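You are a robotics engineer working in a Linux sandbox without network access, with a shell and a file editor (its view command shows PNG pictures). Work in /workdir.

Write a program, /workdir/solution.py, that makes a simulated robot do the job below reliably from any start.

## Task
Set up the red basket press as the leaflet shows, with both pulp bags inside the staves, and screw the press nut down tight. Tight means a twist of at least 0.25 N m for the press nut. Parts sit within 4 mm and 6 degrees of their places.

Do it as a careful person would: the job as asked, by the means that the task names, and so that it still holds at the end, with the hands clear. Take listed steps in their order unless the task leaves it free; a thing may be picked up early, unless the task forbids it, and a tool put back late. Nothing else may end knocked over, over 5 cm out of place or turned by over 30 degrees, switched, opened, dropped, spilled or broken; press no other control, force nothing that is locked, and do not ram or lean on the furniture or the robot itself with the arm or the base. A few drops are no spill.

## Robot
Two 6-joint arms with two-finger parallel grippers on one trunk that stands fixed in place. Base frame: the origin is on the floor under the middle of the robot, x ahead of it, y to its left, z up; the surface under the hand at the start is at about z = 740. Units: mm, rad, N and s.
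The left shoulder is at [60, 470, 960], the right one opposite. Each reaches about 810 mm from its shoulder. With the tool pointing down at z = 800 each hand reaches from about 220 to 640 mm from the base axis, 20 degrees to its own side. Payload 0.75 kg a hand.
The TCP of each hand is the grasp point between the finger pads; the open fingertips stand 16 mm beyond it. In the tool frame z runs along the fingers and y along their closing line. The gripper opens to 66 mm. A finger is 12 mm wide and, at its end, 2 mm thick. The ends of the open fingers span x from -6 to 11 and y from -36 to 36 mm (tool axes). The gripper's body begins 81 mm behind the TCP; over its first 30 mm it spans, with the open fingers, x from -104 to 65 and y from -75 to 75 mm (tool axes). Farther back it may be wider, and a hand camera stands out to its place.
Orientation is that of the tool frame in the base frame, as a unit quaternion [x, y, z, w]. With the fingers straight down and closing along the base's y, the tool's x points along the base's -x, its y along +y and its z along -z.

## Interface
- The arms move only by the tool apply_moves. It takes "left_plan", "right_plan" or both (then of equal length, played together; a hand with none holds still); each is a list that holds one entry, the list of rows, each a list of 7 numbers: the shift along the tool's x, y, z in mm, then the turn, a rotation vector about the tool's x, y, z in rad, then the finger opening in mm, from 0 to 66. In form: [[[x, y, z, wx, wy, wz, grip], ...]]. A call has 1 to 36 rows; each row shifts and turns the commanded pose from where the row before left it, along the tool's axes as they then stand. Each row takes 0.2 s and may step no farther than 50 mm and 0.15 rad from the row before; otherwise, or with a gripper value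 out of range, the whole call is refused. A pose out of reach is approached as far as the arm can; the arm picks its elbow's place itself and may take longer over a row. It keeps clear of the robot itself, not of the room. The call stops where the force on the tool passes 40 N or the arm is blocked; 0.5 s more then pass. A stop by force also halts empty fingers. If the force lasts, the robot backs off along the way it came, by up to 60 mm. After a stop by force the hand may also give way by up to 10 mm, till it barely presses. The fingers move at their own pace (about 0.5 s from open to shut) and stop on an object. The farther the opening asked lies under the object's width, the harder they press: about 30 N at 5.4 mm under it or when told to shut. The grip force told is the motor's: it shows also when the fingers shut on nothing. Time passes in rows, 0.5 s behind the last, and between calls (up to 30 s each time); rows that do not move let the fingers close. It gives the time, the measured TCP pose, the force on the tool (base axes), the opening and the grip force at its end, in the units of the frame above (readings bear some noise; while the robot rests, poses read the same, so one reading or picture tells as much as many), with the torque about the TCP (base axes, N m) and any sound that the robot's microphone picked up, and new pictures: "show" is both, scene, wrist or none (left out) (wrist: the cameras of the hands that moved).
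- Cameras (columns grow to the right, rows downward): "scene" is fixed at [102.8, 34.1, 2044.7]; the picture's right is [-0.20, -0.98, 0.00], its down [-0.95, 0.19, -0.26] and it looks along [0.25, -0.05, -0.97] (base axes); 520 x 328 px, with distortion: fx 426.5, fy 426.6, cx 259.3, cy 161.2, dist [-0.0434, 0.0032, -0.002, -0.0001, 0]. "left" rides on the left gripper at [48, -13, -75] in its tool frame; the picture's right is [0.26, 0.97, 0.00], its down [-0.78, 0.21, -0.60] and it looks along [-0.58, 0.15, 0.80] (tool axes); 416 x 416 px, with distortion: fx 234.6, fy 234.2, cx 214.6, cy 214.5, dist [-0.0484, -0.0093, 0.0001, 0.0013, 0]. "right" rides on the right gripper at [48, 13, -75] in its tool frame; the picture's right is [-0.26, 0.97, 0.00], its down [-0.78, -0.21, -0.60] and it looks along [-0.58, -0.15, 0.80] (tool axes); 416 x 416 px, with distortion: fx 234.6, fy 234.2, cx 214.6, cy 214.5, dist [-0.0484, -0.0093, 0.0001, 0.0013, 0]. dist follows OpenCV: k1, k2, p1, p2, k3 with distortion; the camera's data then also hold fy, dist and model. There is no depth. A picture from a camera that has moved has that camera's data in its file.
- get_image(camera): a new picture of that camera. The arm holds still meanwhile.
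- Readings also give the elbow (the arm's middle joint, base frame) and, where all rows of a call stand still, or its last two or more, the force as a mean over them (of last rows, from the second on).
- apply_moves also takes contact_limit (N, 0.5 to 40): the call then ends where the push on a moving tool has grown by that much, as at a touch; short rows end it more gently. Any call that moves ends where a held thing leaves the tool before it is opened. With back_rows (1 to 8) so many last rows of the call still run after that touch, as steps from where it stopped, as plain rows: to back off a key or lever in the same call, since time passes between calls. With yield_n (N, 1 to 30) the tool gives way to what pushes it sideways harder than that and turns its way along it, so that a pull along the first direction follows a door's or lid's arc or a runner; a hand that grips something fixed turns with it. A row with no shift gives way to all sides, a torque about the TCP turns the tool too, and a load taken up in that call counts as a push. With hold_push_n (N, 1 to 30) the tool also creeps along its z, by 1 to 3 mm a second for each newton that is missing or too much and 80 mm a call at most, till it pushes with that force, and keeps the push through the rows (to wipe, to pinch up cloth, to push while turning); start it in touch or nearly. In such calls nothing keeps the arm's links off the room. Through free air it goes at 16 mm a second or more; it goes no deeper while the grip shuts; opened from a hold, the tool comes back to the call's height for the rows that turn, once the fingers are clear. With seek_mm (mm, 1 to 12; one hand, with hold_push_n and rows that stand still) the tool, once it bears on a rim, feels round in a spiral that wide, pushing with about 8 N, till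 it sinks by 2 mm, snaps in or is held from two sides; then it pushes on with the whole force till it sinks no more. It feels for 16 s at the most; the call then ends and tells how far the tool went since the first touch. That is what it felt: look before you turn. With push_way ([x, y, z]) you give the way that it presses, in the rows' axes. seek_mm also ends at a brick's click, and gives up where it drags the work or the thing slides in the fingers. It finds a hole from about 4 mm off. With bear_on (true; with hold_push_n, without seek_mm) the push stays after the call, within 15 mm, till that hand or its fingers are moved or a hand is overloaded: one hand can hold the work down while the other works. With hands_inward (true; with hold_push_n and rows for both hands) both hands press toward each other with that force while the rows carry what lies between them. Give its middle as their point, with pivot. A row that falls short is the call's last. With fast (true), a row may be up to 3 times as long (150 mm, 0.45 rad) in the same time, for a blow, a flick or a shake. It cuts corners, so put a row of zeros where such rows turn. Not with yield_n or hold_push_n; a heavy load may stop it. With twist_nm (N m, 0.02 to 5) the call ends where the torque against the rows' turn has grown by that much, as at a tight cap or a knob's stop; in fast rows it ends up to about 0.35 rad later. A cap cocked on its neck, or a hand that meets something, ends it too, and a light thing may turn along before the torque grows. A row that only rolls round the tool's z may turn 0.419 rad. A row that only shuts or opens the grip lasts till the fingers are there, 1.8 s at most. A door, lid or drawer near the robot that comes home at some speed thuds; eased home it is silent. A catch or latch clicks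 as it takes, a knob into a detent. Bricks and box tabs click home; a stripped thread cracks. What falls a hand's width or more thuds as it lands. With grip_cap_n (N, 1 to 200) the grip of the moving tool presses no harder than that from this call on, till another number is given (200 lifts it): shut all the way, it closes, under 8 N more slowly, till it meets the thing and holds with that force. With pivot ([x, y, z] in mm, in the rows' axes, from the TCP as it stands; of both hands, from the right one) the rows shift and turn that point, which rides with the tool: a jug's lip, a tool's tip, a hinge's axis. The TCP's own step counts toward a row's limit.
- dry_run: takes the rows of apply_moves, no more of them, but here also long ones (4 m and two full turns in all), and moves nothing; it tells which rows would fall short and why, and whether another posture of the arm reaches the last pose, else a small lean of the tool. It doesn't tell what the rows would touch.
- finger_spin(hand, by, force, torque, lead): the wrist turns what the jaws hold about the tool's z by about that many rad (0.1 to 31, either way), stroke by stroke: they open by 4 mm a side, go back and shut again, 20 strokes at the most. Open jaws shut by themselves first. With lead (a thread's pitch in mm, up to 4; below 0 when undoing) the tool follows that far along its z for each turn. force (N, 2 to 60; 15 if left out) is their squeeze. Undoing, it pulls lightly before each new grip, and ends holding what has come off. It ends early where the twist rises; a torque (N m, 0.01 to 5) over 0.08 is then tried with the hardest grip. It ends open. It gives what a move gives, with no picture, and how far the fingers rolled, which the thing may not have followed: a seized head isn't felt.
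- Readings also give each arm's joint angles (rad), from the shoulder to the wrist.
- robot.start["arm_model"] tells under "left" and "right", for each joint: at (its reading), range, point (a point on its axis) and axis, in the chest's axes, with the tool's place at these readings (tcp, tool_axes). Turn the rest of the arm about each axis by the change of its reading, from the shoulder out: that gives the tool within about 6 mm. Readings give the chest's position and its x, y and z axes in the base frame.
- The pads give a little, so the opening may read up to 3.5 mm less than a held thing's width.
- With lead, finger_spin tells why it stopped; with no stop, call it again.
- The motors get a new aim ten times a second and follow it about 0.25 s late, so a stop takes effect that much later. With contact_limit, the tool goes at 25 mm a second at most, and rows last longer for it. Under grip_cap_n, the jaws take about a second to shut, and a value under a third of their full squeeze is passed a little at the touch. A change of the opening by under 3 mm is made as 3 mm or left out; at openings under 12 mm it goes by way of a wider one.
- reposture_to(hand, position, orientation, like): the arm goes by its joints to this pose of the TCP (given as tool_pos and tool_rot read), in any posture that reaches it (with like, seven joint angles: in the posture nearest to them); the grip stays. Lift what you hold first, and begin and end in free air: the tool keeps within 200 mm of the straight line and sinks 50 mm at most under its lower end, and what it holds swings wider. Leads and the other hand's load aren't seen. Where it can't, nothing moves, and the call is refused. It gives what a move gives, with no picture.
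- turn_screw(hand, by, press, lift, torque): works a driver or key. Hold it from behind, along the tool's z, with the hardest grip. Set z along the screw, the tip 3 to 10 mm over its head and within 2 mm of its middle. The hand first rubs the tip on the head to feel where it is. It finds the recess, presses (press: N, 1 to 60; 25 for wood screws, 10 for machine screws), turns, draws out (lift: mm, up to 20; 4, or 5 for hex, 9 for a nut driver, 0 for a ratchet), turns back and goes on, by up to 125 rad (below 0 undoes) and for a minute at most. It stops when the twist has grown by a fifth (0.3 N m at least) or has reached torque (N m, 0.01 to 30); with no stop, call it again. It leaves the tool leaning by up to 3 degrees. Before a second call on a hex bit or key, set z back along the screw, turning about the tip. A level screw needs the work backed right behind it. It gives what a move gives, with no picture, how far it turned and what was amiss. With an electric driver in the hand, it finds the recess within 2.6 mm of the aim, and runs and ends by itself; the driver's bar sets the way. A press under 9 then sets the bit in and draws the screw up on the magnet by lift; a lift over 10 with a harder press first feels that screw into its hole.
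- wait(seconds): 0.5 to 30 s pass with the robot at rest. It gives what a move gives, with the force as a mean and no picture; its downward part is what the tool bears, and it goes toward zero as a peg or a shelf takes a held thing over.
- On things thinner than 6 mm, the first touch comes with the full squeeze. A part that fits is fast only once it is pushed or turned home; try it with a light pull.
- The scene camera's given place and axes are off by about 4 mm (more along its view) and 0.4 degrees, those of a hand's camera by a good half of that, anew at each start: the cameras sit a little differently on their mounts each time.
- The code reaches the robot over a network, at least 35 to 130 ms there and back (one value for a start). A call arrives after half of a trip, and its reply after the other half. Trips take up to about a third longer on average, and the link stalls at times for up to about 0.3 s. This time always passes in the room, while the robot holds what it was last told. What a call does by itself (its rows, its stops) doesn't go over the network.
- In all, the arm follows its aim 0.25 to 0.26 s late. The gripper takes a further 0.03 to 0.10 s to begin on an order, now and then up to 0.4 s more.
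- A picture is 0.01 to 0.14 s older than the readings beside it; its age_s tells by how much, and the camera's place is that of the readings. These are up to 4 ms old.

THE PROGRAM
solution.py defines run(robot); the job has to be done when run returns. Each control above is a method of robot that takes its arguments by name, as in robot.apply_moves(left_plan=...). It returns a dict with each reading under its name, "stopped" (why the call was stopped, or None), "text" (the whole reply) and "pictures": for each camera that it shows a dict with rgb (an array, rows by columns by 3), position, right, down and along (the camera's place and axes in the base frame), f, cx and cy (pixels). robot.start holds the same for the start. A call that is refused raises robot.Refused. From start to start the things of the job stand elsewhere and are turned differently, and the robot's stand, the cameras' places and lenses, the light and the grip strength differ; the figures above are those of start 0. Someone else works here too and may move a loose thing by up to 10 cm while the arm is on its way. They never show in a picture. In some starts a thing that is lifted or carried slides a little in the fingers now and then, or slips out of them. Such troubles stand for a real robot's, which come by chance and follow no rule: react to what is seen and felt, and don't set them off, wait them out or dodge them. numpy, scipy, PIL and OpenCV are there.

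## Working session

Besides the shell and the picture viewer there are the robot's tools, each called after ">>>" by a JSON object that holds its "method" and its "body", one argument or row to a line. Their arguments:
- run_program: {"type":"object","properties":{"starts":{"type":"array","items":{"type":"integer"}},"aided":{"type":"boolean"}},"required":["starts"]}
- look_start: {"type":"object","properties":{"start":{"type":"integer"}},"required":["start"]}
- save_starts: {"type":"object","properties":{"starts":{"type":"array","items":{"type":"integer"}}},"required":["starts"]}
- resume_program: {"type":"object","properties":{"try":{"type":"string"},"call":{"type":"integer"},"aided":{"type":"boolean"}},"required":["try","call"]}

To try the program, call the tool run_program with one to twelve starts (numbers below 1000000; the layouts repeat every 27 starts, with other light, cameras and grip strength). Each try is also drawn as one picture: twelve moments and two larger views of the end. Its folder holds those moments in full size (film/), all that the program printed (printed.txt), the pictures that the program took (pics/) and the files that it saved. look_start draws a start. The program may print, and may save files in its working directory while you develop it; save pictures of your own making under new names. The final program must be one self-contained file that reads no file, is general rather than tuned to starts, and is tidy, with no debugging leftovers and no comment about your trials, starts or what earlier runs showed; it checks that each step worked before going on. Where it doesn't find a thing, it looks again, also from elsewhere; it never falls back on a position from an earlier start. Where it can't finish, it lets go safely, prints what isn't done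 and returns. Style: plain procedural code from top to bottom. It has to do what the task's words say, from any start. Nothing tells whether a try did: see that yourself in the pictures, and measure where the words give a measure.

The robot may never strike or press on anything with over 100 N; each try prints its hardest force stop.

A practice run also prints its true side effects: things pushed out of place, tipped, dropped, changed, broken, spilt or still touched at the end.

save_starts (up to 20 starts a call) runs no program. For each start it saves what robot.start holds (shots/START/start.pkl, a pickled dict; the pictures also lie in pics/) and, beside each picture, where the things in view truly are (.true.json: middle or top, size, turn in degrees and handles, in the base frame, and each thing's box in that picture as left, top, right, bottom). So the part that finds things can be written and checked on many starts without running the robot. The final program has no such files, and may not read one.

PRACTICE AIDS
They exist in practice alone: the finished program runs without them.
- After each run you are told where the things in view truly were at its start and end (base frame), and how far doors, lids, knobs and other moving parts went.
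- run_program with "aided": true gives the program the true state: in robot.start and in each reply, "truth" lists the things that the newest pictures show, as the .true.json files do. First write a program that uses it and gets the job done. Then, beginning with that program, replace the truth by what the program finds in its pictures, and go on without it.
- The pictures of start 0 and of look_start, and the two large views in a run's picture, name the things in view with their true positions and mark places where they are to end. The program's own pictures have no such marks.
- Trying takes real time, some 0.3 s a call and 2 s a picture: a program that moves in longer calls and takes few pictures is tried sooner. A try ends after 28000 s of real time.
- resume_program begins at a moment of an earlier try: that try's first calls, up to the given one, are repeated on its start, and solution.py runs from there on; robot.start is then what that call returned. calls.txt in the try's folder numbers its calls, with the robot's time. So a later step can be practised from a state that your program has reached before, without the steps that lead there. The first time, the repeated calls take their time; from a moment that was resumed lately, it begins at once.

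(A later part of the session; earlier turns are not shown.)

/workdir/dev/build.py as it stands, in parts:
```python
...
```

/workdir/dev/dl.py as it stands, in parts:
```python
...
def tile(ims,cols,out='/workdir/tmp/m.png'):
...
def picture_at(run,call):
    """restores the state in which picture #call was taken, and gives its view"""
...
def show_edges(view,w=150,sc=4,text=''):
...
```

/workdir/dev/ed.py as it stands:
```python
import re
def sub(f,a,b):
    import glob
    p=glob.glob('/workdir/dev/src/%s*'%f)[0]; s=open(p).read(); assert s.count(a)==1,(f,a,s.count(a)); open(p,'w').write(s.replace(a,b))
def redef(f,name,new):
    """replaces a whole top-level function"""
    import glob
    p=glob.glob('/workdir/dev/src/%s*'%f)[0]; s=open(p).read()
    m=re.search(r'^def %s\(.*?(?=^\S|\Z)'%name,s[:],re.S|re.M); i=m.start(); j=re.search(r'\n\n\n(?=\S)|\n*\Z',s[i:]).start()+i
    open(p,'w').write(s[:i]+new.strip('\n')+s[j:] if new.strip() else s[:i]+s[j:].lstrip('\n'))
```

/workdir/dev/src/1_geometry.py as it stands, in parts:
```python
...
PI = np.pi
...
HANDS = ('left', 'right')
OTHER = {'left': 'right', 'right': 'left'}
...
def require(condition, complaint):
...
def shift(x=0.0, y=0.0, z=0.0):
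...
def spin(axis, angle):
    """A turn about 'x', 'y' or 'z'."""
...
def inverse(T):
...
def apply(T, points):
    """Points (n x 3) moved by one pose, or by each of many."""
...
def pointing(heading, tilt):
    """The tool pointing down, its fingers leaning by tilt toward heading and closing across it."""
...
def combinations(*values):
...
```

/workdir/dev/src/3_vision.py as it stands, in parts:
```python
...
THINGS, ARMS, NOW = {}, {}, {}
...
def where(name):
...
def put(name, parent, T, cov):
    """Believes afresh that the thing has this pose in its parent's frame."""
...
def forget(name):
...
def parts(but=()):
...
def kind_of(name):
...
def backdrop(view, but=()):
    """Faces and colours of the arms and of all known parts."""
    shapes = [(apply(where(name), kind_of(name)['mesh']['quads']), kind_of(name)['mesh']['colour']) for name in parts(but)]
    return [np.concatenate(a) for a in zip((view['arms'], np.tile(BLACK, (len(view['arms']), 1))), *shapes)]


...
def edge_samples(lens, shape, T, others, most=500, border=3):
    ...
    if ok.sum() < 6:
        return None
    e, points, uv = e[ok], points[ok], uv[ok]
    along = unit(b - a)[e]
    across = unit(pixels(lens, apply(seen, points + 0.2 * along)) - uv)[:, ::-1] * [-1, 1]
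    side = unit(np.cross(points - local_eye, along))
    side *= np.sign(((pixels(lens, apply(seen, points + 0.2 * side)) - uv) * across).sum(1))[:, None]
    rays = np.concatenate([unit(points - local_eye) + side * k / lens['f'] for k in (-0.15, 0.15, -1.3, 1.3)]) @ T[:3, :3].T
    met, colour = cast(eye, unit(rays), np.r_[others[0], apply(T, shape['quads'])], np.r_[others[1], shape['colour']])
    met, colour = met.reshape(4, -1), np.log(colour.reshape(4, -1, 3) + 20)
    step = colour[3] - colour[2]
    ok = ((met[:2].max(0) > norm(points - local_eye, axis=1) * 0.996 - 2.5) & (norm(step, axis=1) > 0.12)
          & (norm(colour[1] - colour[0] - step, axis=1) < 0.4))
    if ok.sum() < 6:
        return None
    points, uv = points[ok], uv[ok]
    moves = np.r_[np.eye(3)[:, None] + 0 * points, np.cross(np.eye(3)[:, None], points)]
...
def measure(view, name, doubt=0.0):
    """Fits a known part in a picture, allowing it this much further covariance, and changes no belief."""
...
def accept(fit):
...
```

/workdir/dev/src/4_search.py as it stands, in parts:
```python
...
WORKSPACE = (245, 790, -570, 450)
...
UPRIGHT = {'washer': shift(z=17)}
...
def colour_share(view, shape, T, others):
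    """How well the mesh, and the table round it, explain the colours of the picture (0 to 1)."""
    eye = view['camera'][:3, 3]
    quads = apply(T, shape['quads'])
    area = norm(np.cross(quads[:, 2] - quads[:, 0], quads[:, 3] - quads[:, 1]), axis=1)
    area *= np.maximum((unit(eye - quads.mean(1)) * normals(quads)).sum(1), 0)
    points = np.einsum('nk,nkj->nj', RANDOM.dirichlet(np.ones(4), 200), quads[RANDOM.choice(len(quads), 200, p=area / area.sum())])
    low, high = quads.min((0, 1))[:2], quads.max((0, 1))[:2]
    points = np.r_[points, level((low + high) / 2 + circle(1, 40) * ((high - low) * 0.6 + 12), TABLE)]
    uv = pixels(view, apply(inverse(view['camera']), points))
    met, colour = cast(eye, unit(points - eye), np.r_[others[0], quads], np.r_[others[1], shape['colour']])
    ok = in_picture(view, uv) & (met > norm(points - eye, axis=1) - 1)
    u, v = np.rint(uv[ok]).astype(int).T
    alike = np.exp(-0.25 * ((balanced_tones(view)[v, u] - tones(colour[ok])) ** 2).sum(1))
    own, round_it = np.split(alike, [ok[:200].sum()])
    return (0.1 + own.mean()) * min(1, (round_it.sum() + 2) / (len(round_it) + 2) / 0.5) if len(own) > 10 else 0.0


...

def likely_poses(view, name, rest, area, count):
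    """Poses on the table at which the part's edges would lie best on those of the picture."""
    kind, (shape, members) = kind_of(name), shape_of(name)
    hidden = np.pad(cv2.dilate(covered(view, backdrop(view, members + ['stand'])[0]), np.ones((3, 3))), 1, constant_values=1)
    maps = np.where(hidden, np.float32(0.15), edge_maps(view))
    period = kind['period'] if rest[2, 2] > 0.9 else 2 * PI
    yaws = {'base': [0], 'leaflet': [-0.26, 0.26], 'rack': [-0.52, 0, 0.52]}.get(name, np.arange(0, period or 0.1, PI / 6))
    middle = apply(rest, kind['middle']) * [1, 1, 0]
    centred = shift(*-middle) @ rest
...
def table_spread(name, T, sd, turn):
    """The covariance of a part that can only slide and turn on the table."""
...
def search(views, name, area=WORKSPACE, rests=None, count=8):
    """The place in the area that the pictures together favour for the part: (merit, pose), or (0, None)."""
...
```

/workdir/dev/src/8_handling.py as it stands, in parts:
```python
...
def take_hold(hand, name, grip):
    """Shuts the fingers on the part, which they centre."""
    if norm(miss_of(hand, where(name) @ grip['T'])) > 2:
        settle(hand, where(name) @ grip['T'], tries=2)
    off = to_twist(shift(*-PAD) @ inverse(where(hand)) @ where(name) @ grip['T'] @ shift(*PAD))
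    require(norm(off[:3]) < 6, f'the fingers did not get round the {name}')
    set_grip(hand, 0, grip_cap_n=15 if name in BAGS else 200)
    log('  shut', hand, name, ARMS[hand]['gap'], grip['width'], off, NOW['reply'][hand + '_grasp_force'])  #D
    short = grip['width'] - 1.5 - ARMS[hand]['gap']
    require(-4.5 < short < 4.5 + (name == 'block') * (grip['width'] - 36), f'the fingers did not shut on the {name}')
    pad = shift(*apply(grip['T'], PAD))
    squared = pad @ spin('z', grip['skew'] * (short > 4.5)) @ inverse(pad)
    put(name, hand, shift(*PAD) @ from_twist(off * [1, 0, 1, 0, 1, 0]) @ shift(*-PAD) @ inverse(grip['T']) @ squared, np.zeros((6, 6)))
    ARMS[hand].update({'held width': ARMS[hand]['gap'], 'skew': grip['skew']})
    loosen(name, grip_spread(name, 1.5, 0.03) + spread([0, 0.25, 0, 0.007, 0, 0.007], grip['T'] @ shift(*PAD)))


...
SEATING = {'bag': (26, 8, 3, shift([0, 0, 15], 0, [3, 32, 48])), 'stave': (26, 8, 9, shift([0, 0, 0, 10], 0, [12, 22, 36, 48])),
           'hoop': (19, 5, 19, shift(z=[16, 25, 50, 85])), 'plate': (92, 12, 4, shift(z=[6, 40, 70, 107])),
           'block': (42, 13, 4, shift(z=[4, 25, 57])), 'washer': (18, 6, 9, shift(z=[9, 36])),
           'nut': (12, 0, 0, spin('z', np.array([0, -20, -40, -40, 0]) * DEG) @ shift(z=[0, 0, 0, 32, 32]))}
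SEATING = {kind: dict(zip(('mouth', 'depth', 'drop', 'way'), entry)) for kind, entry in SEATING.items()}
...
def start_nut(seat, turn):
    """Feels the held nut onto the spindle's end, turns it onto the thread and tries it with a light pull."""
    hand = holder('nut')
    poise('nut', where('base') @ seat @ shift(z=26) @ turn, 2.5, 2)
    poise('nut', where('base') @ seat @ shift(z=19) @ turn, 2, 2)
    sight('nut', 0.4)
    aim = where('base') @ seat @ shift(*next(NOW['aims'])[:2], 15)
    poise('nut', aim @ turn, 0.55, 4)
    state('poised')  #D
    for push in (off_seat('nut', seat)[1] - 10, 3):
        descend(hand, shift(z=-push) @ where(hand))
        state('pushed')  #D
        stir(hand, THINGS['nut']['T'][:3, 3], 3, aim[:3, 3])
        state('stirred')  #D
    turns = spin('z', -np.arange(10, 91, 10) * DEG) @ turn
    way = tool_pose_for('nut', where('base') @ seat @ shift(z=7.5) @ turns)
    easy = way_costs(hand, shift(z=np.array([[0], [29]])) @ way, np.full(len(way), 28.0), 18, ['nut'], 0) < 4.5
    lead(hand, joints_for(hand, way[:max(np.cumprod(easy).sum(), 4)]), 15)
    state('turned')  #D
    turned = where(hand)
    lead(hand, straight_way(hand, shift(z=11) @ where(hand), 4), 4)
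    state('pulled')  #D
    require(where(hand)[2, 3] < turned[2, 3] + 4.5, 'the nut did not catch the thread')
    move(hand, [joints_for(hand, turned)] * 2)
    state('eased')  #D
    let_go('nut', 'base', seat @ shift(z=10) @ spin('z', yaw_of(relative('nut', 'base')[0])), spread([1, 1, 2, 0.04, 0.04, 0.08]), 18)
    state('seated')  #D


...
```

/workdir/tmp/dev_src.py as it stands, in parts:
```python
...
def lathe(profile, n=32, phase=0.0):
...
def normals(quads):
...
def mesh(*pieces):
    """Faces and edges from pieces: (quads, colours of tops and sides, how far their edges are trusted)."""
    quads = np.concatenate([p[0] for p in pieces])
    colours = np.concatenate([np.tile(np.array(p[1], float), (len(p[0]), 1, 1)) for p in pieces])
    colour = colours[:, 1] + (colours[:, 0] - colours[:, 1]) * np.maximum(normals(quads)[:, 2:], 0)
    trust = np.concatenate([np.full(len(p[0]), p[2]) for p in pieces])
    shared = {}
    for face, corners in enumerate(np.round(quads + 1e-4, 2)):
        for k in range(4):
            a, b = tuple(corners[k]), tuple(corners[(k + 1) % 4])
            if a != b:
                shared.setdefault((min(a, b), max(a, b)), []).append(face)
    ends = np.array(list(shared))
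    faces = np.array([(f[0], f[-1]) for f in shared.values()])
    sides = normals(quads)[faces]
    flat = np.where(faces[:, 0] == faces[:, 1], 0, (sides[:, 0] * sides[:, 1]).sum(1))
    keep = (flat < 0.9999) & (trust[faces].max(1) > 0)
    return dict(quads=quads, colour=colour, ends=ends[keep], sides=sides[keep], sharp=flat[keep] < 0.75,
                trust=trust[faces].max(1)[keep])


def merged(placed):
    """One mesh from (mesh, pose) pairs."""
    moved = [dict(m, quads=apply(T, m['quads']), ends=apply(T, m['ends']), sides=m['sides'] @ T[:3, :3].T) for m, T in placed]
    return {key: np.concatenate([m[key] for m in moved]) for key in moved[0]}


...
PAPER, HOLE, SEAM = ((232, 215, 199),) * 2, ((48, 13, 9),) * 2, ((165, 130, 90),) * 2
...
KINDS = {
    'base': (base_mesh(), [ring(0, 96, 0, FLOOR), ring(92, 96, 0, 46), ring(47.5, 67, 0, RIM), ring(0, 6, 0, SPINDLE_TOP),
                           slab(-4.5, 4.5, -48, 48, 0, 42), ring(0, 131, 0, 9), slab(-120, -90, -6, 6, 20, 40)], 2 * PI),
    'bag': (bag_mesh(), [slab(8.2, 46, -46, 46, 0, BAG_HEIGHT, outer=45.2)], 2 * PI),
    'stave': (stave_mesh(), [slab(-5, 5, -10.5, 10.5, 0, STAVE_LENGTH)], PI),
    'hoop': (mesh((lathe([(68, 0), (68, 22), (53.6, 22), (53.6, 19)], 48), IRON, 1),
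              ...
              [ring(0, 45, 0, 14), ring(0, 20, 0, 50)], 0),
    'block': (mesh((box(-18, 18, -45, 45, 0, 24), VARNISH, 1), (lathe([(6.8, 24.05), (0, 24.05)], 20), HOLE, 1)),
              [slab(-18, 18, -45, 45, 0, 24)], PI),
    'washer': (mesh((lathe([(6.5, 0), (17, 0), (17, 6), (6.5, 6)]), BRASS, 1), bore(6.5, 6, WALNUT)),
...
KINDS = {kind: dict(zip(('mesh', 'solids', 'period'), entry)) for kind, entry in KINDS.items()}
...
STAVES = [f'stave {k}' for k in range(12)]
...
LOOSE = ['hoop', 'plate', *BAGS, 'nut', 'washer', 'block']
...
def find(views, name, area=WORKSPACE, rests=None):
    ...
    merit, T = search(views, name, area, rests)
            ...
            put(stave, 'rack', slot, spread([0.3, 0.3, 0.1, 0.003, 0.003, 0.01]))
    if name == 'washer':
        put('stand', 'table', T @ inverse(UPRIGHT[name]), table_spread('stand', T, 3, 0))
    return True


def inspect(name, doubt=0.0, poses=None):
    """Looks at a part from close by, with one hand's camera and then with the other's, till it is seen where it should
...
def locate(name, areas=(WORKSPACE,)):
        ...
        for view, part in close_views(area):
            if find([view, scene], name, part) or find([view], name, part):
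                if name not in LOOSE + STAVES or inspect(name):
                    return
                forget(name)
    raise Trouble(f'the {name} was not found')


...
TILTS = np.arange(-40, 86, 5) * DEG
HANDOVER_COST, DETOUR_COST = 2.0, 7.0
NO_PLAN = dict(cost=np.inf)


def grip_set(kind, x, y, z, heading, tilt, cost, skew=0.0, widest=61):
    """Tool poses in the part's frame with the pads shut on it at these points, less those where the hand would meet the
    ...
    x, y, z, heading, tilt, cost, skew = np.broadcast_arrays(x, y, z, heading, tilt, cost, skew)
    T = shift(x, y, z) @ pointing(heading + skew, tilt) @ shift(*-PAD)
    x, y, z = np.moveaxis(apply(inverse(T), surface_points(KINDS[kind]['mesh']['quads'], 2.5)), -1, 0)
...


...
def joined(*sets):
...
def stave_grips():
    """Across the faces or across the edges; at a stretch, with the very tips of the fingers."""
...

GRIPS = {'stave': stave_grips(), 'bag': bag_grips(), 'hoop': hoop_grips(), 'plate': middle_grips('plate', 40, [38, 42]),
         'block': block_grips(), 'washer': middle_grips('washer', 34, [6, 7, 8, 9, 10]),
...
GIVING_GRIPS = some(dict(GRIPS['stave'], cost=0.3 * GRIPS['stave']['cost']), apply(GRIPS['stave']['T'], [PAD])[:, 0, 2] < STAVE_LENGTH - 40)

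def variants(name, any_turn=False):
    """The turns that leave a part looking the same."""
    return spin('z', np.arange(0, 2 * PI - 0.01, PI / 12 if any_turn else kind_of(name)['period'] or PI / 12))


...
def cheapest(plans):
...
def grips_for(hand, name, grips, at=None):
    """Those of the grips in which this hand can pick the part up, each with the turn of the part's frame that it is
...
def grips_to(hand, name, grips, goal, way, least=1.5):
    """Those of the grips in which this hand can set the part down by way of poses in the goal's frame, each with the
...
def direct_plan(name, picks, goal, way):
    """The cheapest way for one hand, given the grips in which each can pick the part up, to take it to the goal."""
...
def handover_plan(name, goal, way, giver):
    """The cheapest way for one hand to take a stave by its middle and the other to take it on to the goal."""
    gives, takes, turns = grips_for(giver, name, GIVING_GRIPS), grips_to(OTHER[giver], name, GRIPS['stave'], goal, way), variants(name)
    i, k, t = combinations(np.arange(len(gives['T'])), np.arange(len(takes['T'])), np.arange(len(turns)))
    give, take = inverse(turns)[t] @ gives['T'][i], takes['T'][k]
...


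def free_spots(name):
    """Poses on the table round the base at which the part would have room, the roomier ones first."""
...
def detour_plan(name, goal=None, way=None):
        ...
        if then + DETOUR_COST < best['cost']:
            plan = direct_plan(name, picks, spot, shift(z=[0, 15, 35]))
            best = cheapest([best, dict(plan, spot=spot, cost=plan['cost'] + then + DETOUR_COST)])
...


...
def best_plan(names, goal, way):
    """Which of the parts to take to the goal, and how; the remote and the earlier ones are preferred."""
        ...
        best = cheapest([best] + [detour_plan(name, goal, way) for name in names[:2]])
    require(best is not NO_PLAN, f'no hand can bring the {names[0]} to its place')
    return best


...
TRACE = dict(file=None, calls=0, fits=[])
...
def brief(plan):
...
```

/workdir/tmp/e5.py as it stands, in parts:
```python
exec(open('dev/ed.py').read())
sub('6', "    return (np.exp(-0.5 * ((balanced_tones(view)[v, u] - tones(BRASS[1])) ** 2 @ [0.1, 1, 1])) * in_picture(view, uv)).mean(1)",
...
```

```bash
cd /workdir; sed -i "s/\['nut'\], 0) < 4.5/['nut'], 0) < 5/" dev/src/8_handling.py; ls runs | tr '\n' ' '; echo; grep -l "grip_cap\|cap" dev/m*.py; cat runs/035_start6/log.txt | grep -v "fit\|None" | cut -c1-200 | sed -n 40,130p; cat dev/m7.py dev/m9.py
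```

```text
002_start1 004_start0 005_start0 006_start11 007_start22 007_start3 007_start4 008_start1 009_start1 009_start13 010_start1 011_start1 012_start1 012_start5 013_start1 014_start1 015_start1 016_start1 017_start1 018_start1 019_start1 020_start1 021_start1 022_start1 023_start1 024_start1 025_start1 026_start1 027_start1 028_start1 029_start1 030_start0 030_start11 030_start13 030_start14 030_start16 030_start19 030_start2 030_start24 030_start25 030_start26 030_start3 030_start8 031_start0 031_start14 031_start3 032_start10 032_start12 032_start15 032_start17 032_start18 032_start20 032_start21 032_start4 032_start5 032_start6 032_start7 032_start9 033_start6 034_start6 035_start6 036_start10 037_start21 038_start13 038_start24 038_start25 038_start9 039_start9 040_start9 041_start1 041_start22 041_start25 041_start9 042_start25 043_start25 044_start11 044_start13 044_start16 044_start19 044_start2 044_start23 044_start24 044_start26 045_start108 045_start111 045_start112 045_start113 045_start114 045_start115 045_start116 045_start118 045_start120 045_start122 045_start124 045_start134 046_start217 046_start222 046_start223 046_start226 046_start231 046_start232 046_start233 046_start234 046_start236 046_start237 046_start241 046_start242 
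dev/m7.py
def main(robot):
    resume(robot,'032_start6/ck/mishap0073.gz'); h='right'; name='bag 0'; forget(name); NOW['unknown up to']=TABLE+50
    withdraw(h)
    v=look_at(h,patch(338,-102,60),250,(0,-.1,0),parts())
    lying=shift(z=-8.2)@spin('y',-PI/2)
    print(find([v],name,(280,400,-160,-40),[lying])); observe(v,name); NOW['unknown up to']=0
    for cap,tilt in ((15,0),(200,0)):
        G=[shift(30.9-1,0,35)@spin('y',-PI/2)@spin('z',s)@shift(-6,0,-16) for s in (0,PI)]
        g=max(G,key=lambda g:joint_room(joints_for(h,where(name)@g)))
        travel(h,joints_for(h,shift(z=40)@where(name)@g),grip=66); observe(look(h),name)
        settle(h,shift(z=20)@where(name)@g,within=1); descend(h,shift(z=-4)@where(name)@g,5)
        log('over',to_twist(inverse(where(name)@g)@where(h)))
        set_grip(h,0,grip_cap_n=cap); set_grip(h,0); print(cap,'gap',ARMS[h]['gap'],NOW['reply'][h+'_grasp_force']); look(h)
        send(h,straight_way(h,shift(z=40)@where(h),8),0); print('lifted',ARMS[h]['gap'],NOW['reply']['stopped'],NOW['reply'][h+'_ft_force']); look(h)
        if ARMS[h]['gap']>30: break
        set_grip(h,66); observe(look(h),name,table_spread(name,where(name),8,.1))
def run(robot): traced(robot, main)
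def rest(robot):
    resume(robot, CK)
    plan = turning_plan(True); hand = plan['hand']
    travel(hand, joints_for(hand, shift(z=32) @ where('nut') @ plan['T']), grip=66)
    watch_nut(hand)
    T = where('nut') @ plan['T']
    settle(hand, shift(z=16) @ T, within=1.2); descend(hand, T, 5)
    log('OPEN', NOW['reply'][hand + '_torque'])
    set_grip(hand, 0)
    T0 = where(hand); lag = ARMS[hand]['aim'] - ARMS[hand]['q']
    for a in list(range(0, 19, 2)) + [12, 6, 2]:
        q = joints_for(hand, where('base') @ spin('z', -a * DEG) @ inverse(where('base')) @ T0)
        move(hand, [q + lag] * 3)
        log('STATIC', a, round(yaw_of(where(hand) @ inverse(T0)) / DEG, 1), ARMS[hand]['gap'], NOW['reply'][hand + '_torque'], NOW['reply'][hand + '_ft_force'])
        if a in (0, 6, 10, 14, 18):
            v = look(hand); f = measure(v, 'nut', spread([0, 0, 0, 0, 0, 0.05])); log('STATIC nut', f and (f['twist'][5] / DEG, f['match']))
    set_grip(hand, 66); glide(hand, shift(z=26) @ where(hand), 25); watch_nut(hand)
CK = '042_start25/ck/step0857.gz'
def run(robot): traced(robot, rest)
```

```bash
cd /workdir; awk '/MISHAP #579/{f=1} f{print; n++} n>75{exit}' runs/045_start134/log.txt | grep -v "None$" | cut -c1-170; grep -n "UPRIGHT\|rests\|'stand'" dev/src/*.py
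```

```text
MISHAP #579 the right arm was stopped (stopped in row 8 (right hand): the held thing left the tool; the commanded pose is now the measured one)
CHECKPOINT mishap 579
   move#580 right 2 lag [ 1.8 -2.2  5.8 -2.1 -6.1  2.1] at [ 550.8 -342.7  921.3] F [-0.3 -0.2  0.7] gap 0.0  
   move#581 right 2 lag [ 1.2 -1.4  4.4 -2.8 -1.5  3.9] at [ 551.2 -342.2  921.4] F [ 1.1 -0.6  0.9] gap 14.0  
   move#582 right 13 lag [  2.3   3.4  -5.9 -11.6   9.3   8.2] at [ 289.7 -503.  1084.7] F [ 1.7 -0.1  0.8] gap 14.0  
  picture #583 ['scene']
   fit scene base n=78 sh=0.17 m=0.57 s=0.0 [ 0.14  0.05 -0.16 -0.   -0.    0.01] sw -0.01 
   fit scene rack n=133 sh=0.43 m=0.74 s=0.1 [-0.04 -0.05 -0.13 -0.01  0.    0.02] sw 0.03 
   fit scene hoop n=64 sh=0.48 m=0.82 s=0.0 [ 0.05  0.02  0.19  0.01  0.01 -0.  ] sw -0.00 
   fit scene plate n=13 sh=0.14 m=0.69 s=0.0 [ 0.01 -0.01  0.01 -0.    0.   -0.  ] sw -0.01 NO
   move#584 right 9 lag [  4.2  13.1  -3.1   8.9   0.8 -15.7] at [ 404.4 -445.   980.5] F [ 0.4 -0.7  1. ] gap 14.0  
  picture #585 ['right']
   fit right base n=175 sh=0.23 m=0.66 s=0.5 [-0.53  0.73  0.3   0.09  0.06  0.01] sw -0.04 
  find washer 0.17 (array([ 546., -397.,  757.]), 0)
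PLAN #585 washer right pick cost 2.2 t10 z10 w33
  travel right 1 [ 0.16  0.61  1.6  -0.01  0.73  0.2 ]
   move#586 right 9 lag [  3.3   3.2 -13.   -1.2  -0.7  10.7] at [ 546.5 -397.6  791.1] F [-2.  -0.3  1. ] gap 48.1  
  picture #587 ['right']
   fit right washer n=169 sh=0.89 m=0.26 s=1.6 [-2.3  -0.55 -0.52 -0.03  0.11 -0.  ] sw -0.32 NO
MISHAP #587 the washer is not where it was
CHECKPOINT mishap 587
   move#588 right 3 lag [  2.6 -24.6  -6.5   3.7   1.5  -7. ] at [ 545.3 -397.5  795.8] F [ 0.8  0.5 -1.2] gap 48.1  
   move#589 right 4 lag [  6.2  -8.3 -17.3   1.    9.6  10.9] at [ 527.9 -378.6  830.6] F [ 0.  -1.3 -2.1] gap 48.1  
  picture #590 ['right']
   fit right washer n=81 sh=0.62 m=0.76 s=10.5 [ 2.39  1.51 -8.68  1.55  2.6  -0.13] sw -0.38 
PLAN #590 washer right pick cost 5.6 t-10 z10 w33
  travel right 1 [ 0.19  0.65  1.55 -0.08  0.82 -2.34]
   move#591 right 25 lag [ 4.1 17.1 -7.3 -0.6 -2.7 -7.7] at [ 545.  -393.4  790.2] F [-3.2 -1.3  0.4] gap 48.1  
  picture #592 ['right']
   fit right base n=25 sh=0.03 m=0.64 s=0.1 [ 0.31  0.19  0.26  0.04 -0.03 -0.04] sw -0.01 
   fit right washer n=61 sh=0.37 m=0.84 s=13.1 [-4.59  0.45 -6.39  0.11  2.31  0.15] sw -0.33 
   move#593 right 7 lag [ 3.9 14.2 -0.6 -1.  -1.1  6. ] at [ 543.7 -395.9  771.7] F [-0.9 -0.3  0.9] gap 48.1  
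   settle right 0 [3.06 1.03 1.75]
   move#594 right 7 lag [ 2.8 14.5  3.1 -5.2 -5.5 10.2] at [ 547.1 -393.8  774.3] F [-0.1 -0.8  1.1] gap 48.1  
   settle right 1 [-0.38 -1.1  -0.9 ]
  picture #595 ['right']
   fit right base n=10 sh=0.01 m=0.31 s=0.0 [ 0.   -0.01 -0.01 -0.   -0.    0.  ] sw -0.01 NO
   fit right washer n=67 sh=0.36 m=0.83 s=1.5 [ 0.13 -0.27 -0.85 -0.49  0.01  0.02] sw -0.26 
   move#596 right 4 lag [ -0.9  15.5   6.6  -2.7 -11.7   2. ] at [ 547.  -393.4  759.1] F [ 0.  -0.3  0.7] gap 48.1  
   move#597 right 2 lag [-2.5 15.9  3.1  3.1 -3.7 -4.3] at [ 547.3 -393.1  758.7] F [0.5 1.  3.8] gap 32.7 {'grip_cap_n': 200} 
  shut right washer 32.7 33.89514431676729 [ 0.3   1.32  1.36  0.   -0.   -0.  ] 33.0
   move#598 right 4 lag [-1.6 -9.6 -5.3 -3.5 -4.3 -4.8] at [ 547.8 -392.8  783.8] F [ 0.9 -0.3 -2.5] gap 32.7  
  picture #599 ['right']
   fit right base n=9 sh=0.01 m=0.42 s=0.0 [-0.   -0.02 -0.02 -0.   -0.    0.  ] sw -0.00 NO
   fit right washer n=142 sh=0.68 m=0.80 s=0.7 [-0.01  0.26 -0.96  0.07 -0.06  0.01] sw 0.06 
   fit right washer n=133 sh=0.64 m=0.80 s=0.3 [ 0.04  0.25 -1.01  0.11 -0.49 -0.01] sw 0.04 
PLAN #599 washer right held cost 0.0 t-10 z12 w32
  travel right 2 [ 0.65  0.61  1.   -0.08  1.36 -2.46]
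   move#600 right 17 lag [ -7.4  11.4 -21.8  11.9   5.1   2.6] at [ 504.4 -151.6  960.3] F [-3.3 -2.8 -0.4] gap 32.7  
  picture #601 ['right']
   fit right base n=46 sh=0.05 m=0.72 s=0.4 [-0.51 -0.28 -0.25 -0.03  0.08  0.  ] sw -0.14 
   fit right rack n=208 sh=0.33 m=0.73 s=1.4 [-0.78 -0.22  0.21 -0.01 -0.01  0.16] sw -0.04 
   fit right hoop n=219 sh=0.37 m=0.79 s=1.5 [ 0.04  0.37  0.16  0.03 -0.02 -0.02] sw 0.12 
   fit right plate n=50 sh=0.15 m=0.74 s=0.0 [-0.01  0.02 -0.01  0.01  0.01 -0.02] sw -0.02 
   fit right washer n=122 sh=0.58 m=0.75 s=0.1 [-0.04  0.05 -0.07  0.16 -0.43 -0.06] sw 0.01 
   fit right washer n=110 sh=0.54 m=0.77 s=0.0 [-0.07  0.03 -0.    0.2   0.12 -0.03] sw 0.02 
dev/src/2_models.py:167:    'stand': (mesh((box(-20, 20, -20, 20, 0, 6), WALNUT, 1), (lathe([(9, 6), (9, 16), (0, 16)], 12), WALNUT, 0)),
dev/src/4_search.py:7:UPRIGHT = {'washer': shift(z=17)}
dev/src/4_search.py:71:    hidden = np.pad(cv2.dilate(covered(view, backdrop(view, members + ['stand'])[0]), np.ones((3, 3))), 1, constant_values=1)
dev/src/4_search.py:110:def search(views, name, area=WORKSPACE, rests=None, count=8):
dev/src/4_search.py:113:    others = [backdrop(view, members + ['stand']) for view in views]
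dev/src/4_search.py:116:        for T in [T for rest in rests or [UPRIGHT.get(name, np.eye(4))] for T in likely_poses(first, name, rest, area, count)]:
dev/src/4_search.py:117:            if clearance(apply(T, [kind_of(name)['middle']]), members + ['stand'])[0] < 2:
dev/src/6_survey.py:18:def find(views, name, area=WORKSPACE, rests=None):
dev/src/6_survey.py:20:    merit, T = search(views, name, area, rests)
dev/src/6_survey.py:30:        put('stand', 'table', T @ inverse(UPRIGHT[name]), table_spread('stand', T, 3, 0))
```

```bash
cd /workdir; export OMP_NUM_THREADS=1 OPENBLAS_NUM_THREADS=1; cat > tmp/e.py <<'E'
exec(open('dev/ed.py').read())
sub('2','''    colour = colours[:, 1] + (colours[:, 0] - colours[:, 1]) * np.maximum(normals(quads)[:, 2:], 0)
''','')
sub('2','return dict(quads=quads, colour=colour, ends','return dict(quads=quads, colours=colours, ends')
sub('2','''def merged(placed):''','''def faces_at(shape, T):
    """The faces of a mesh at a pose, with their colours in the light from above."""
    quads, top, side = apply(T, shape['quads']), shape['colours'][:, 0], shape['colours'][:, 1]
    return quads, side + (top - side) * np.maximum(normals(quads)[:, 2:], 0)


def merged(placed):''')
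sub('2','''VARNISH, 1), (lathe([(6.8, 24.05), (0, 24.05)], 20), HOLE, 1)),
''','''VARNISH, 1), (lathe([(6.8, 24.05), (0, 24.05)], 20), HOLE, 1),
                   (lathe([(0, -0.05), (6.8, -0.05)], 20), HOLE, 1)),
''')
sub('3','''    shapes = [(apply(where(name), kind_of(name)['mesh']['quads']), kind_of(name)['mesh']['colour']) for name in parts(but)]
''','''    shapes = [faces_at(kind_of(name)['mesh'], where(name)) for name in parts(but)]
''')
sub('3','''np.r_[others[0], apply(T, shape['quads'])], np.r_[others[1], shape['colour']])''','''*map(np.concatenate, zip(others, faces_at(shape, T))))''')
sub('4','''    quads = apply(T, shape['quads'])
''','''    quads, colours = faces_at(shape, T)
''')
sub('4','''np.r_[others[1], shape['colour']])''','''np.r_[others[1], colours])''')
sub('4','''UPRIGHT = {'washer': shift(z=17)}
''','''ON_STAND = shift(z=17)
# How a part lies that has fallen over, with its length along x.
FALLEN = {'block': [shift(z=18) @ spin('z', -PI / 2) @ spin('y', -PI / 2)],
          'stave': [shift(z=5) @ spin('y', PI / 2), shift(z=10.5) @ spin('y', PI / 2) @ spin('z', PI / 2)]}
''')
sub('4','''def search(views, name, area=WORKSPACE, rests=None, count=8):
    """The place in the area that the pictures together favour for the part: (merit, pose), or (0, None)."""''','''def search(views, name, area, rest):
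    """The place in the area that the pictures together favour for a part that rests so: (merit, pose), or (0, None)."""''')
sub('4','''[T for rest in rests or [UPRIGHT.get(name, np.eye(4))] for T in likely_poses(first, name, rest, area, count)]:''','''likely_poses(first, name, rest, area):''')
sub('4','def likely_poses(view, name, rest, area, count):','def likely_poses(view, name, rest, area, count=8):')
sub('6','''def find(views, name, area=WORKSPACE, rests=None):
    """Searches the pictures for a part and, if it is there, believes it."""
    merit, T = search(views, name, area, rests)
''','''def rests_of(name):
    """The ways in which a part may rest on the table, the usual one first."""
    return [ON_STAND] * (name == 'washer') + [np.eye(4)] + FALLEN.get(name.split()[0], [])


def find(views, name, area=WORKSPACE, rest=None):
    """Searches the pictures for a part and, if it is there, believes it."""
    rest = rests_of(name)[0] if rest is None else rest
    merit, T = search(views, name, area, rest)
''')
sub('6','''    if name == 'washer':
        put('stand', 'table', T @ inverse(UPRIGHT[name]), table_spread('stand', T, 3, 0))
''','''    if rest is ON_STAND:
        put('stand', 'table', T @ inverse(rest), table_spread('stand', T, 3, 0))
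''')
sub('6','''            if find([view, scene], name, part) or find([view], name, part):
                if name not in LOOSE + STAVES or inspect(name):
                    return
                forget(name)
''','''            for rest in rests_of(name):
                if find([view, scene], name, part, rest) or find([view], name, part, rest):
                    if name not in LOOSE + STAVES or inspect(name):
                        return
                    forget(name)
''')
sub('7','''def grip_set(kind, x, y, z, heading, tilt, cost, skew=0.0, widest=61):''','''def grip_set(kind, x, y, z, heading, tilt, cost, skew=0.0, widest=61, rest=np.eye(4)):''')
sub('7','''    T = shift(x, y, z) @ pointing(heading + skew, tilt)''','''    T = inverse(rest) @ shift(x, y, z) @ pointing(heading + skew, tilt)''')
sub('7','''GRIPS = {'stave': stave_grips(),''','''def fallen_grips(kind, places, heights):
    """Grips at these places along a part that has fallen over, which leave room for the other hand."""
    x, z, heading, tilt = combinations(places, heights, [0, PI], TILTS[4:-4:2])
    return joined(*[grip_set(kind, x, 0, z, heading, tilt, np.abs(tilt) + 0.2 * z, rest=rest) for rest in FALLEN[kind]])


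GRIPS = {'stave': stave_grips(),''')
sub('7','''

def variants(name''','''FALLEN_GRIPS = {'block': fallen_grips('block', [-34, 34], [22]), 'stave': fallen_grips('stave', [40, 55], [12.5, 16])}


def variants(name''')
sub('7','''    """The cheapest way for one hand to take a stave by its middle and the other to take it on to the goal."""
    gives, takes, turns = grips_for(giver, name, GIVING_GRIPS), grips_to(OTHER[giver], name, GRIPS['stave'], goal, way), variants(name)
''','''    """The cheapest way for one hand to take a stave by its middle, or a fallen part as it lies, and the other to take it
    on to the goal."""
    kind, turns = name.split()[0], variants(name)
    gives = grips_for(giver, name, GIVING_GRIPS if where(name)[2, 2] > 0.5 else FALLEN_GRIPS[kind])
    takes = grips_to(OTHER[giver], name, GRIPS[kind], goal, way)
''')
sub('7','''direct_plan(name, picks, spot, shift(z=[0, 15, 35]))''','''direct_plan(name, picks, spot, WAY_TO_TABLE)''')
sub('7','''NO_PLAN = dict(cost=np.inf)
''','''NO_PLAN = dict(cost=np.inf)
WAY_TO_TABLE = shift(z=[0, 15, 35])
''')
sub('7','''    require(best is not NO_PLAN, f'no hand can bring''','''    if best is NO_PLAN and names[0].split()[0] in FALLEN:
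        best = cheapest(handover_plan(names[0], spot, WAY_TO_TABLE, giver) for spot in free_spots(names[0])[:16] for giver in HANDS)
    require(best is not NO_PLAN, f'no hand can bring''')
sub('8',"(name == 'block') * (grip['width'] - 36)","(name == 'block') * max(grip['width'] - 36, 0)")
E
python tmp/e.py; python dev/undef.py; grep -n "'colour'" dev/src/*.py dev/*.py | head; cat > tmp/t4.py <<'E'
exec(open('dev/dl.py').read())
import time
for k,v in FALLEN_GRIPS.items(): print(k,len(v['T']),np.unique(v['width'].round()))
scene=picture_at('046_start241',553); view=picture_at('046_start241',555); scene['camera']=where('camera scene')
for rest in rests_of('block'):
    for vs in ([view,scene],[view]):
        t=time.time(); m,T=search(vs,'block',(487-150,487+150,-304,-4),rest); print(m, T is not None and apply(T,KINDS['block']['middle']),time.time()-t)
find([view,scene],'block',(487-150,487+150,-304,-4),rest); NOW['unknown up to']=0
f=measure(view,'block'); print(f['match'],f['twist']); accept(f); tile([show_edges(view)],1)
t=time.time(); p=best_plan(['block'],where('base')@shift(z=150),SEATING['block']['way']); print(time.time()-t); TRACE['file']=sys.stdout; brief(p); print(p['T'],p['take']['T'],p['meeting'])
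E
python tmp/t4.py
```

```text
undefined set()
unused set()
 free in height {'seat', 'mouth', 'name'}
2076 lines; longest 159
block 36 [24.]
stave 144 [10. 21.]
0.07586606658436783 [ 457.96 -227.14  752.  ] 1.3316619396209717
0.07828715856063412 [ 457.6  -226.95  752.  ] 0.6700937747955322
0.21999905310205278 [ 466.11 -200.28  758.  ] 1.7408883571624756
0.19239533170246909 [ 466.11 -200.27  758.  ] 1.105017900466919
0.6485399411756575 [ 0.03  0.   -0.02  0.   -0.   -0.  ]
23.55304455757141
PLAN #555 block right pick cost 12.8 t-90 z12 w23 -> hand-over t40 z19 w35
[[ -0.  -0.  -1.  11.]
 [ -1.   0.   0. -29.]
 [  0.   1.  -0.  12.]
 [  0.   0.   0.   1.]] [[ -0.    -1.     0.    -0.  ]
 [ -0.77   0.     0.64 -22.67]
 [ -0.64   0.    -0.77  27.58]
 [  0.     0.     0.     1.  ]] [[ -0.76  -0.49  -0.43 335.56]
 [  0.58  -0.81  -0.1  -63.52]
 [ -0.3   -0.32   0.9  901.47]
 [  0.     0.     0.     1.  ]]
```

```bash
cd /workdir && ls && ls dev dev/src && wc -l dev/src/* && cat dev/m6.py && cat dev/m8.py && cat dev/build.py
```

```text
dev
pics
runs
shots
solution.py
start0
tmp
dev:
ba.py
build.py
crop.py
dl.py
e2.py
e3.py
e4.py
ed.py
ex.py
f1.py
k0.py
k1.py
kin.py
lay.py
lg.sh
lib.py
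m1.py
m2.py
m3.py
m4.py
m5.py
m6.py
m7.py
m8.py
m9.py
mesh.py
mont.py
mv.py
ov.py
p1.py
p2.py
p3.py
parts.py
pf.py
s1.py
src
st.py
t1.py
t2.py
t3.py
t4.py
t5.py
t6.py
trace.py
u1.py
u2.py
u3.py
u4.py
u5.py
u6.py
undef.py
v1.py
v10.py
v11.py
v12.py
v2.py
v3.py
v4.py
v5.py
v6.py
v7.py
v8.py
v9.py

dev/src:
1_geometry.py
2_models.py
3_vision.py
4_search.py
5_motion.py
6_survey.py
7_grips.py
8_handling.py
9_run.py
   149 dev/src/1_geometry.py
   219 dev/src/2_models.py
   404 dev/src/3_vision.py
   135 dev/src/4_search.py
   359 dev/src/5_motion.py
   114 dev/src/6_survey.py
   249 dev/src/7_grips.py
   313 dev/src/8_handling.py
   167 dev/src/9_run.py
  2109 total
main = run
def run(robot): traced(robot, main)
def rest(robot):
    resume(robot, CK)
    todo = [(name, advance, [name], shift(z=z)) for name, z in (('hoop', 121), ('plate', 100), ('block', 150), ('washer', 174), ('nut', NUT_SEAT)) if name not in NOW['seated']]
    for label, *step in todo + [('screwing', screw_down)]:
        log('STEP', label); persist(*step); checkpoint('step')
    stand_back()
CK = '041_start25/ck/step0583.gz'
def run(robot): traced(robot, rest)
"""usage: build.py [final] [main.py]  -> solution.py (dev build keeps #D lines and adds dev/trace.py)"""
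import sys,glob,re
final='final' in sys.argv[1:];extra=[a for a in sys.argv[1:] if a.endswith('.py')]
def source(final=False,extra=()):
    s=''.join(open(f).read() for f in sorted(glob.glob('/workdir/dev/src/*.py')))
    if final: return ''.join(l for l in s.splitlines(True) if not l.rstrip().endswith('#D'))
    return s+'\n\n'+open('/workdir/dev/trace.py').read()+''.join('\n\n'+open(f).read() for f in extra)
if __name__=='__main__':
    s=source(final,extra);compile(s,'solution.py','exec');open('/workdir/solution.py','w').write(s);print(len(s.splitlines()),'lines')
```

```bash
cd /workdir && cat dev/src/9_run.py
```

```text
# ---------------------------------------------------------------- the job

SOCKETS = SIDES @ shift(SOCKET_RADIUS, 0, FLOOR)


def socket_order():
    """An order in which the hand has room at every socket, found by taking the full ring apart in thought."""
    def cost(k):
        return min(grips_to(hand, f'stave in {k}', GRIPS['stave'], where('base') @ SOCKETS[k], SEATING['stave']['way'])['cost'].min(initial=np.inf)
                   + HANDOVER_COST * far for far, hand in enumerate(by_nearness(middle_of('rack'))))
    for k in range(12):
        put(f'stave in {k}', 'base', SOCKETS[k], np.zeros((6, 6)))
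    costs, order = {k: cost(k) for k in range(12)}, []
    while costs:
        k = min(costs, key=costs.get)
        log('  socket', k, costs[k])  #D
        del costs[k]
        forget(f'stave in {k}')
        order.insert(0, k)
        costs.update({j: cost(j) for j in ((k - 1) % 12, (k + 1) % 12) if j in costs})
    return order


def candidates(names):
    """The parts to choose from: one in hand, else one astray, else the rack's staves from its outer side on."""
    names = [name for name in names if name not in NOW['seated']]
    side = SHOULDER[by_nearness(middle_of('rack'))[0]][1]
    return ([name for name in names if holder(name)] or [name for name in names if THINGS[name]['parent'] != 'rack']
            or sorted(names, key=lambda name: abs(where(name)[1, 3] - side) + 0.1 * where(name)[0, 3]))


def advance(names, seat):
    """Does the next thing that brings one of these parts to the seat. Tells whether it now sits there."""
    for name in [name for name in candidates(names) if sits(name, seat)]:
        NOW['seated'].append(name)
        return True
    way = SEATING[names[0].split()[0]]['way']
    plan = best_plan(candidates(names), where('base') @ seat, way)
    name = plan['name']
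    NOW['at work on'] = name, seat
    brief(plan)  #D
    if not (holder(name) and 'take' in plan):
        park(OTHER[plan['hand']])
    if not holder(name):
        pick(plan)
    elif 'take' in plan:
        hand_over(plan)
    elif 'spot' in plan:
        set_down(plan)
    else:
        before = THINGS[name]['T']
        NOW.update(job=(name, seat, plan['turn']))  #D
        carry(name, where('base') @ seat @ way[-1] @ plan['turn'])
        require(observe_held(look(holder(name)), name), f'the {name} is not in the hand as it was')
        if norm(to_twist(inverse(before) @ THINGS[name]['T'])[3:]) < 0.07:
            start_nut(seat, plan['turn']) if name == 'nut' else set_in(name, seat, plan['turn'])
    return False


def screw_on(seat):
    """Does the next thing that gets the nut onto the spindle or, once it is there, screws it down."""
    return screw_down() if sits('nut', seat) else advance(['nut'], seat)


def seen_at_seat(name, seat):
    """Looks whether a lost part has come to rest at its seat; the nut may be anywhere on the spindle's end."""
    yaws = np.arange(0, kind_of(name)['period'], PI / 12) if name in ('block', 'nut') else [0.0]
    poses = (seat @ shift(z=[10, 7, 4, 1] if name == 'nut' else [0])[:, None] @ spin('z', yaws)).reshape(-1, 4, 4)
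    put(name, 'base', poses[0], spread([1.5, 1.5, 1.5, 0.03, 0.03, 0.1]))
    return inspect(name, poses=poses)


def recover():
    """Frees the hands after a mishap and finds out where the part at work is now."""
    name, seat = NOW['at work on']
    last = middle_of(name)
    for hand in HANDS:
        if holder(name) == hand:
            set_grip(hand, 0)
            if ARMS[hand]['gap'] < ARMS[hand]['held width'] - 5:
                forget(name)
        if holder(name) != hand and ARMS[hand]['grip'] == 0:
            set_grip(hand, ARMS[hand]['gap'] + 14)
    for hand in sorted(HANDS, key=lambda hand: hand == holder(name)):
        withdraw(hand)
    if holder(name):
        return
    name = 'rack' if THINGS[name]['parent'] == 'rack' else name
    if name in parts() and inspect(name, spread([3, 3, 3, 0.05, 0.05, 0.1])):
        return
    if norm(last[:2] - where('base')[:2, 3]) < 90 and seen_at_seat(name, seat):
        return
    forget(name)
    NOW['unknown up to'] = TABLE + 75
    near = np.repeat(last[:2], 2) + [-130, 130, -130, 130]
    locate(name, [np.clip(near, np.repeat(WORKSPACE[::2], 2), np.repeat(WORKSPACE[1::2], 2)), WORKSPACE])
    NOW['unknown up to'] = 0


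def persist(step, *arguments):
    """Repeats a step till it tells that it is done, recovering from mishaps."""
    mishaps, NOW['aims'] = 0, cycle(AIMS)
    for _ in range(30):
        try:
            if step(*arguments) is not False:
                return
        except (Trouble, NOW['robot'].Refused) as trouble:
            mishaps += 1
            mishap(trouble)  #D
            require(mishaps < 7, str(trouble))
            recover()
    raise Trouble('it took too many attempts')


def steps():
    """The steps of the leaflet: what each is called, and what does it."""
    for side, yaw in (('far', 0), ('near', PI)):
        yield f'the {side} pulp bag', advance, BAGS, spin('z', yaw) @ shift(z=FLOOR)
    for count, k in enumerate(socket_order()):
        yield f'stave {count + 1} of 12', advance, STAVES, SOCKETS[k]
    for name, z in (('hoop', 121), ('plate', 100), ('block', 150), ('washer', 174)):
        yield f'the {name}', advance, [name], shift(z=z)
    yield 'screwing the nut on', screw_on, shift(z=NUT_SEAT)


def begin(robot):
    begin_beliefs(robot.start)
    NOW.update({'robot': robot, 'unknown up to': TABLE + 170, 'seated': [], 'at work on': ('base', None)})
    for arm in ARMS.values():
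        arm.update(aim=arm['q'], grip=66.0, sense=None)


def stand_back():
    """Sets down whatever is still held and takes both hands clear."""
    for hand in HANDS:
        name = held_by(hand)
        with suppress(Trouble, NOW['robot'].Refused):
            withdraw(hand)
            plan = detour_plan(name) if name else NO_PLAN
            if plan is not NO_PLAN:
                set_down(plan)
    for hand in HANDS:
        with suppress(Trouble, NOW['robot'].Refused):
            set_grip(hand, max(ARMS[hand]['grip'], ARMS[hand]['gap'] + 10))
            for name in children(hand):
                forget(name)
            withdraw(hand)
            park(hand)


def run(robot):
    begin(robot)
    label = 'finding the parts'
    try:
        survey()
        checkpoint('survey')  #D
        for label, *step in steps():
            log('STEP', label)  #D
            persist(*step)
            checkpoint('step')  #D
        print('The press is set up and its nut is tight.')
    except (Trouble, robot.Refused) as trouble:
        log('GAVE UP', trouble)  #D
        print(f'Not done: {label} and all that follows, because {trouble}.')
    stand_back()
```

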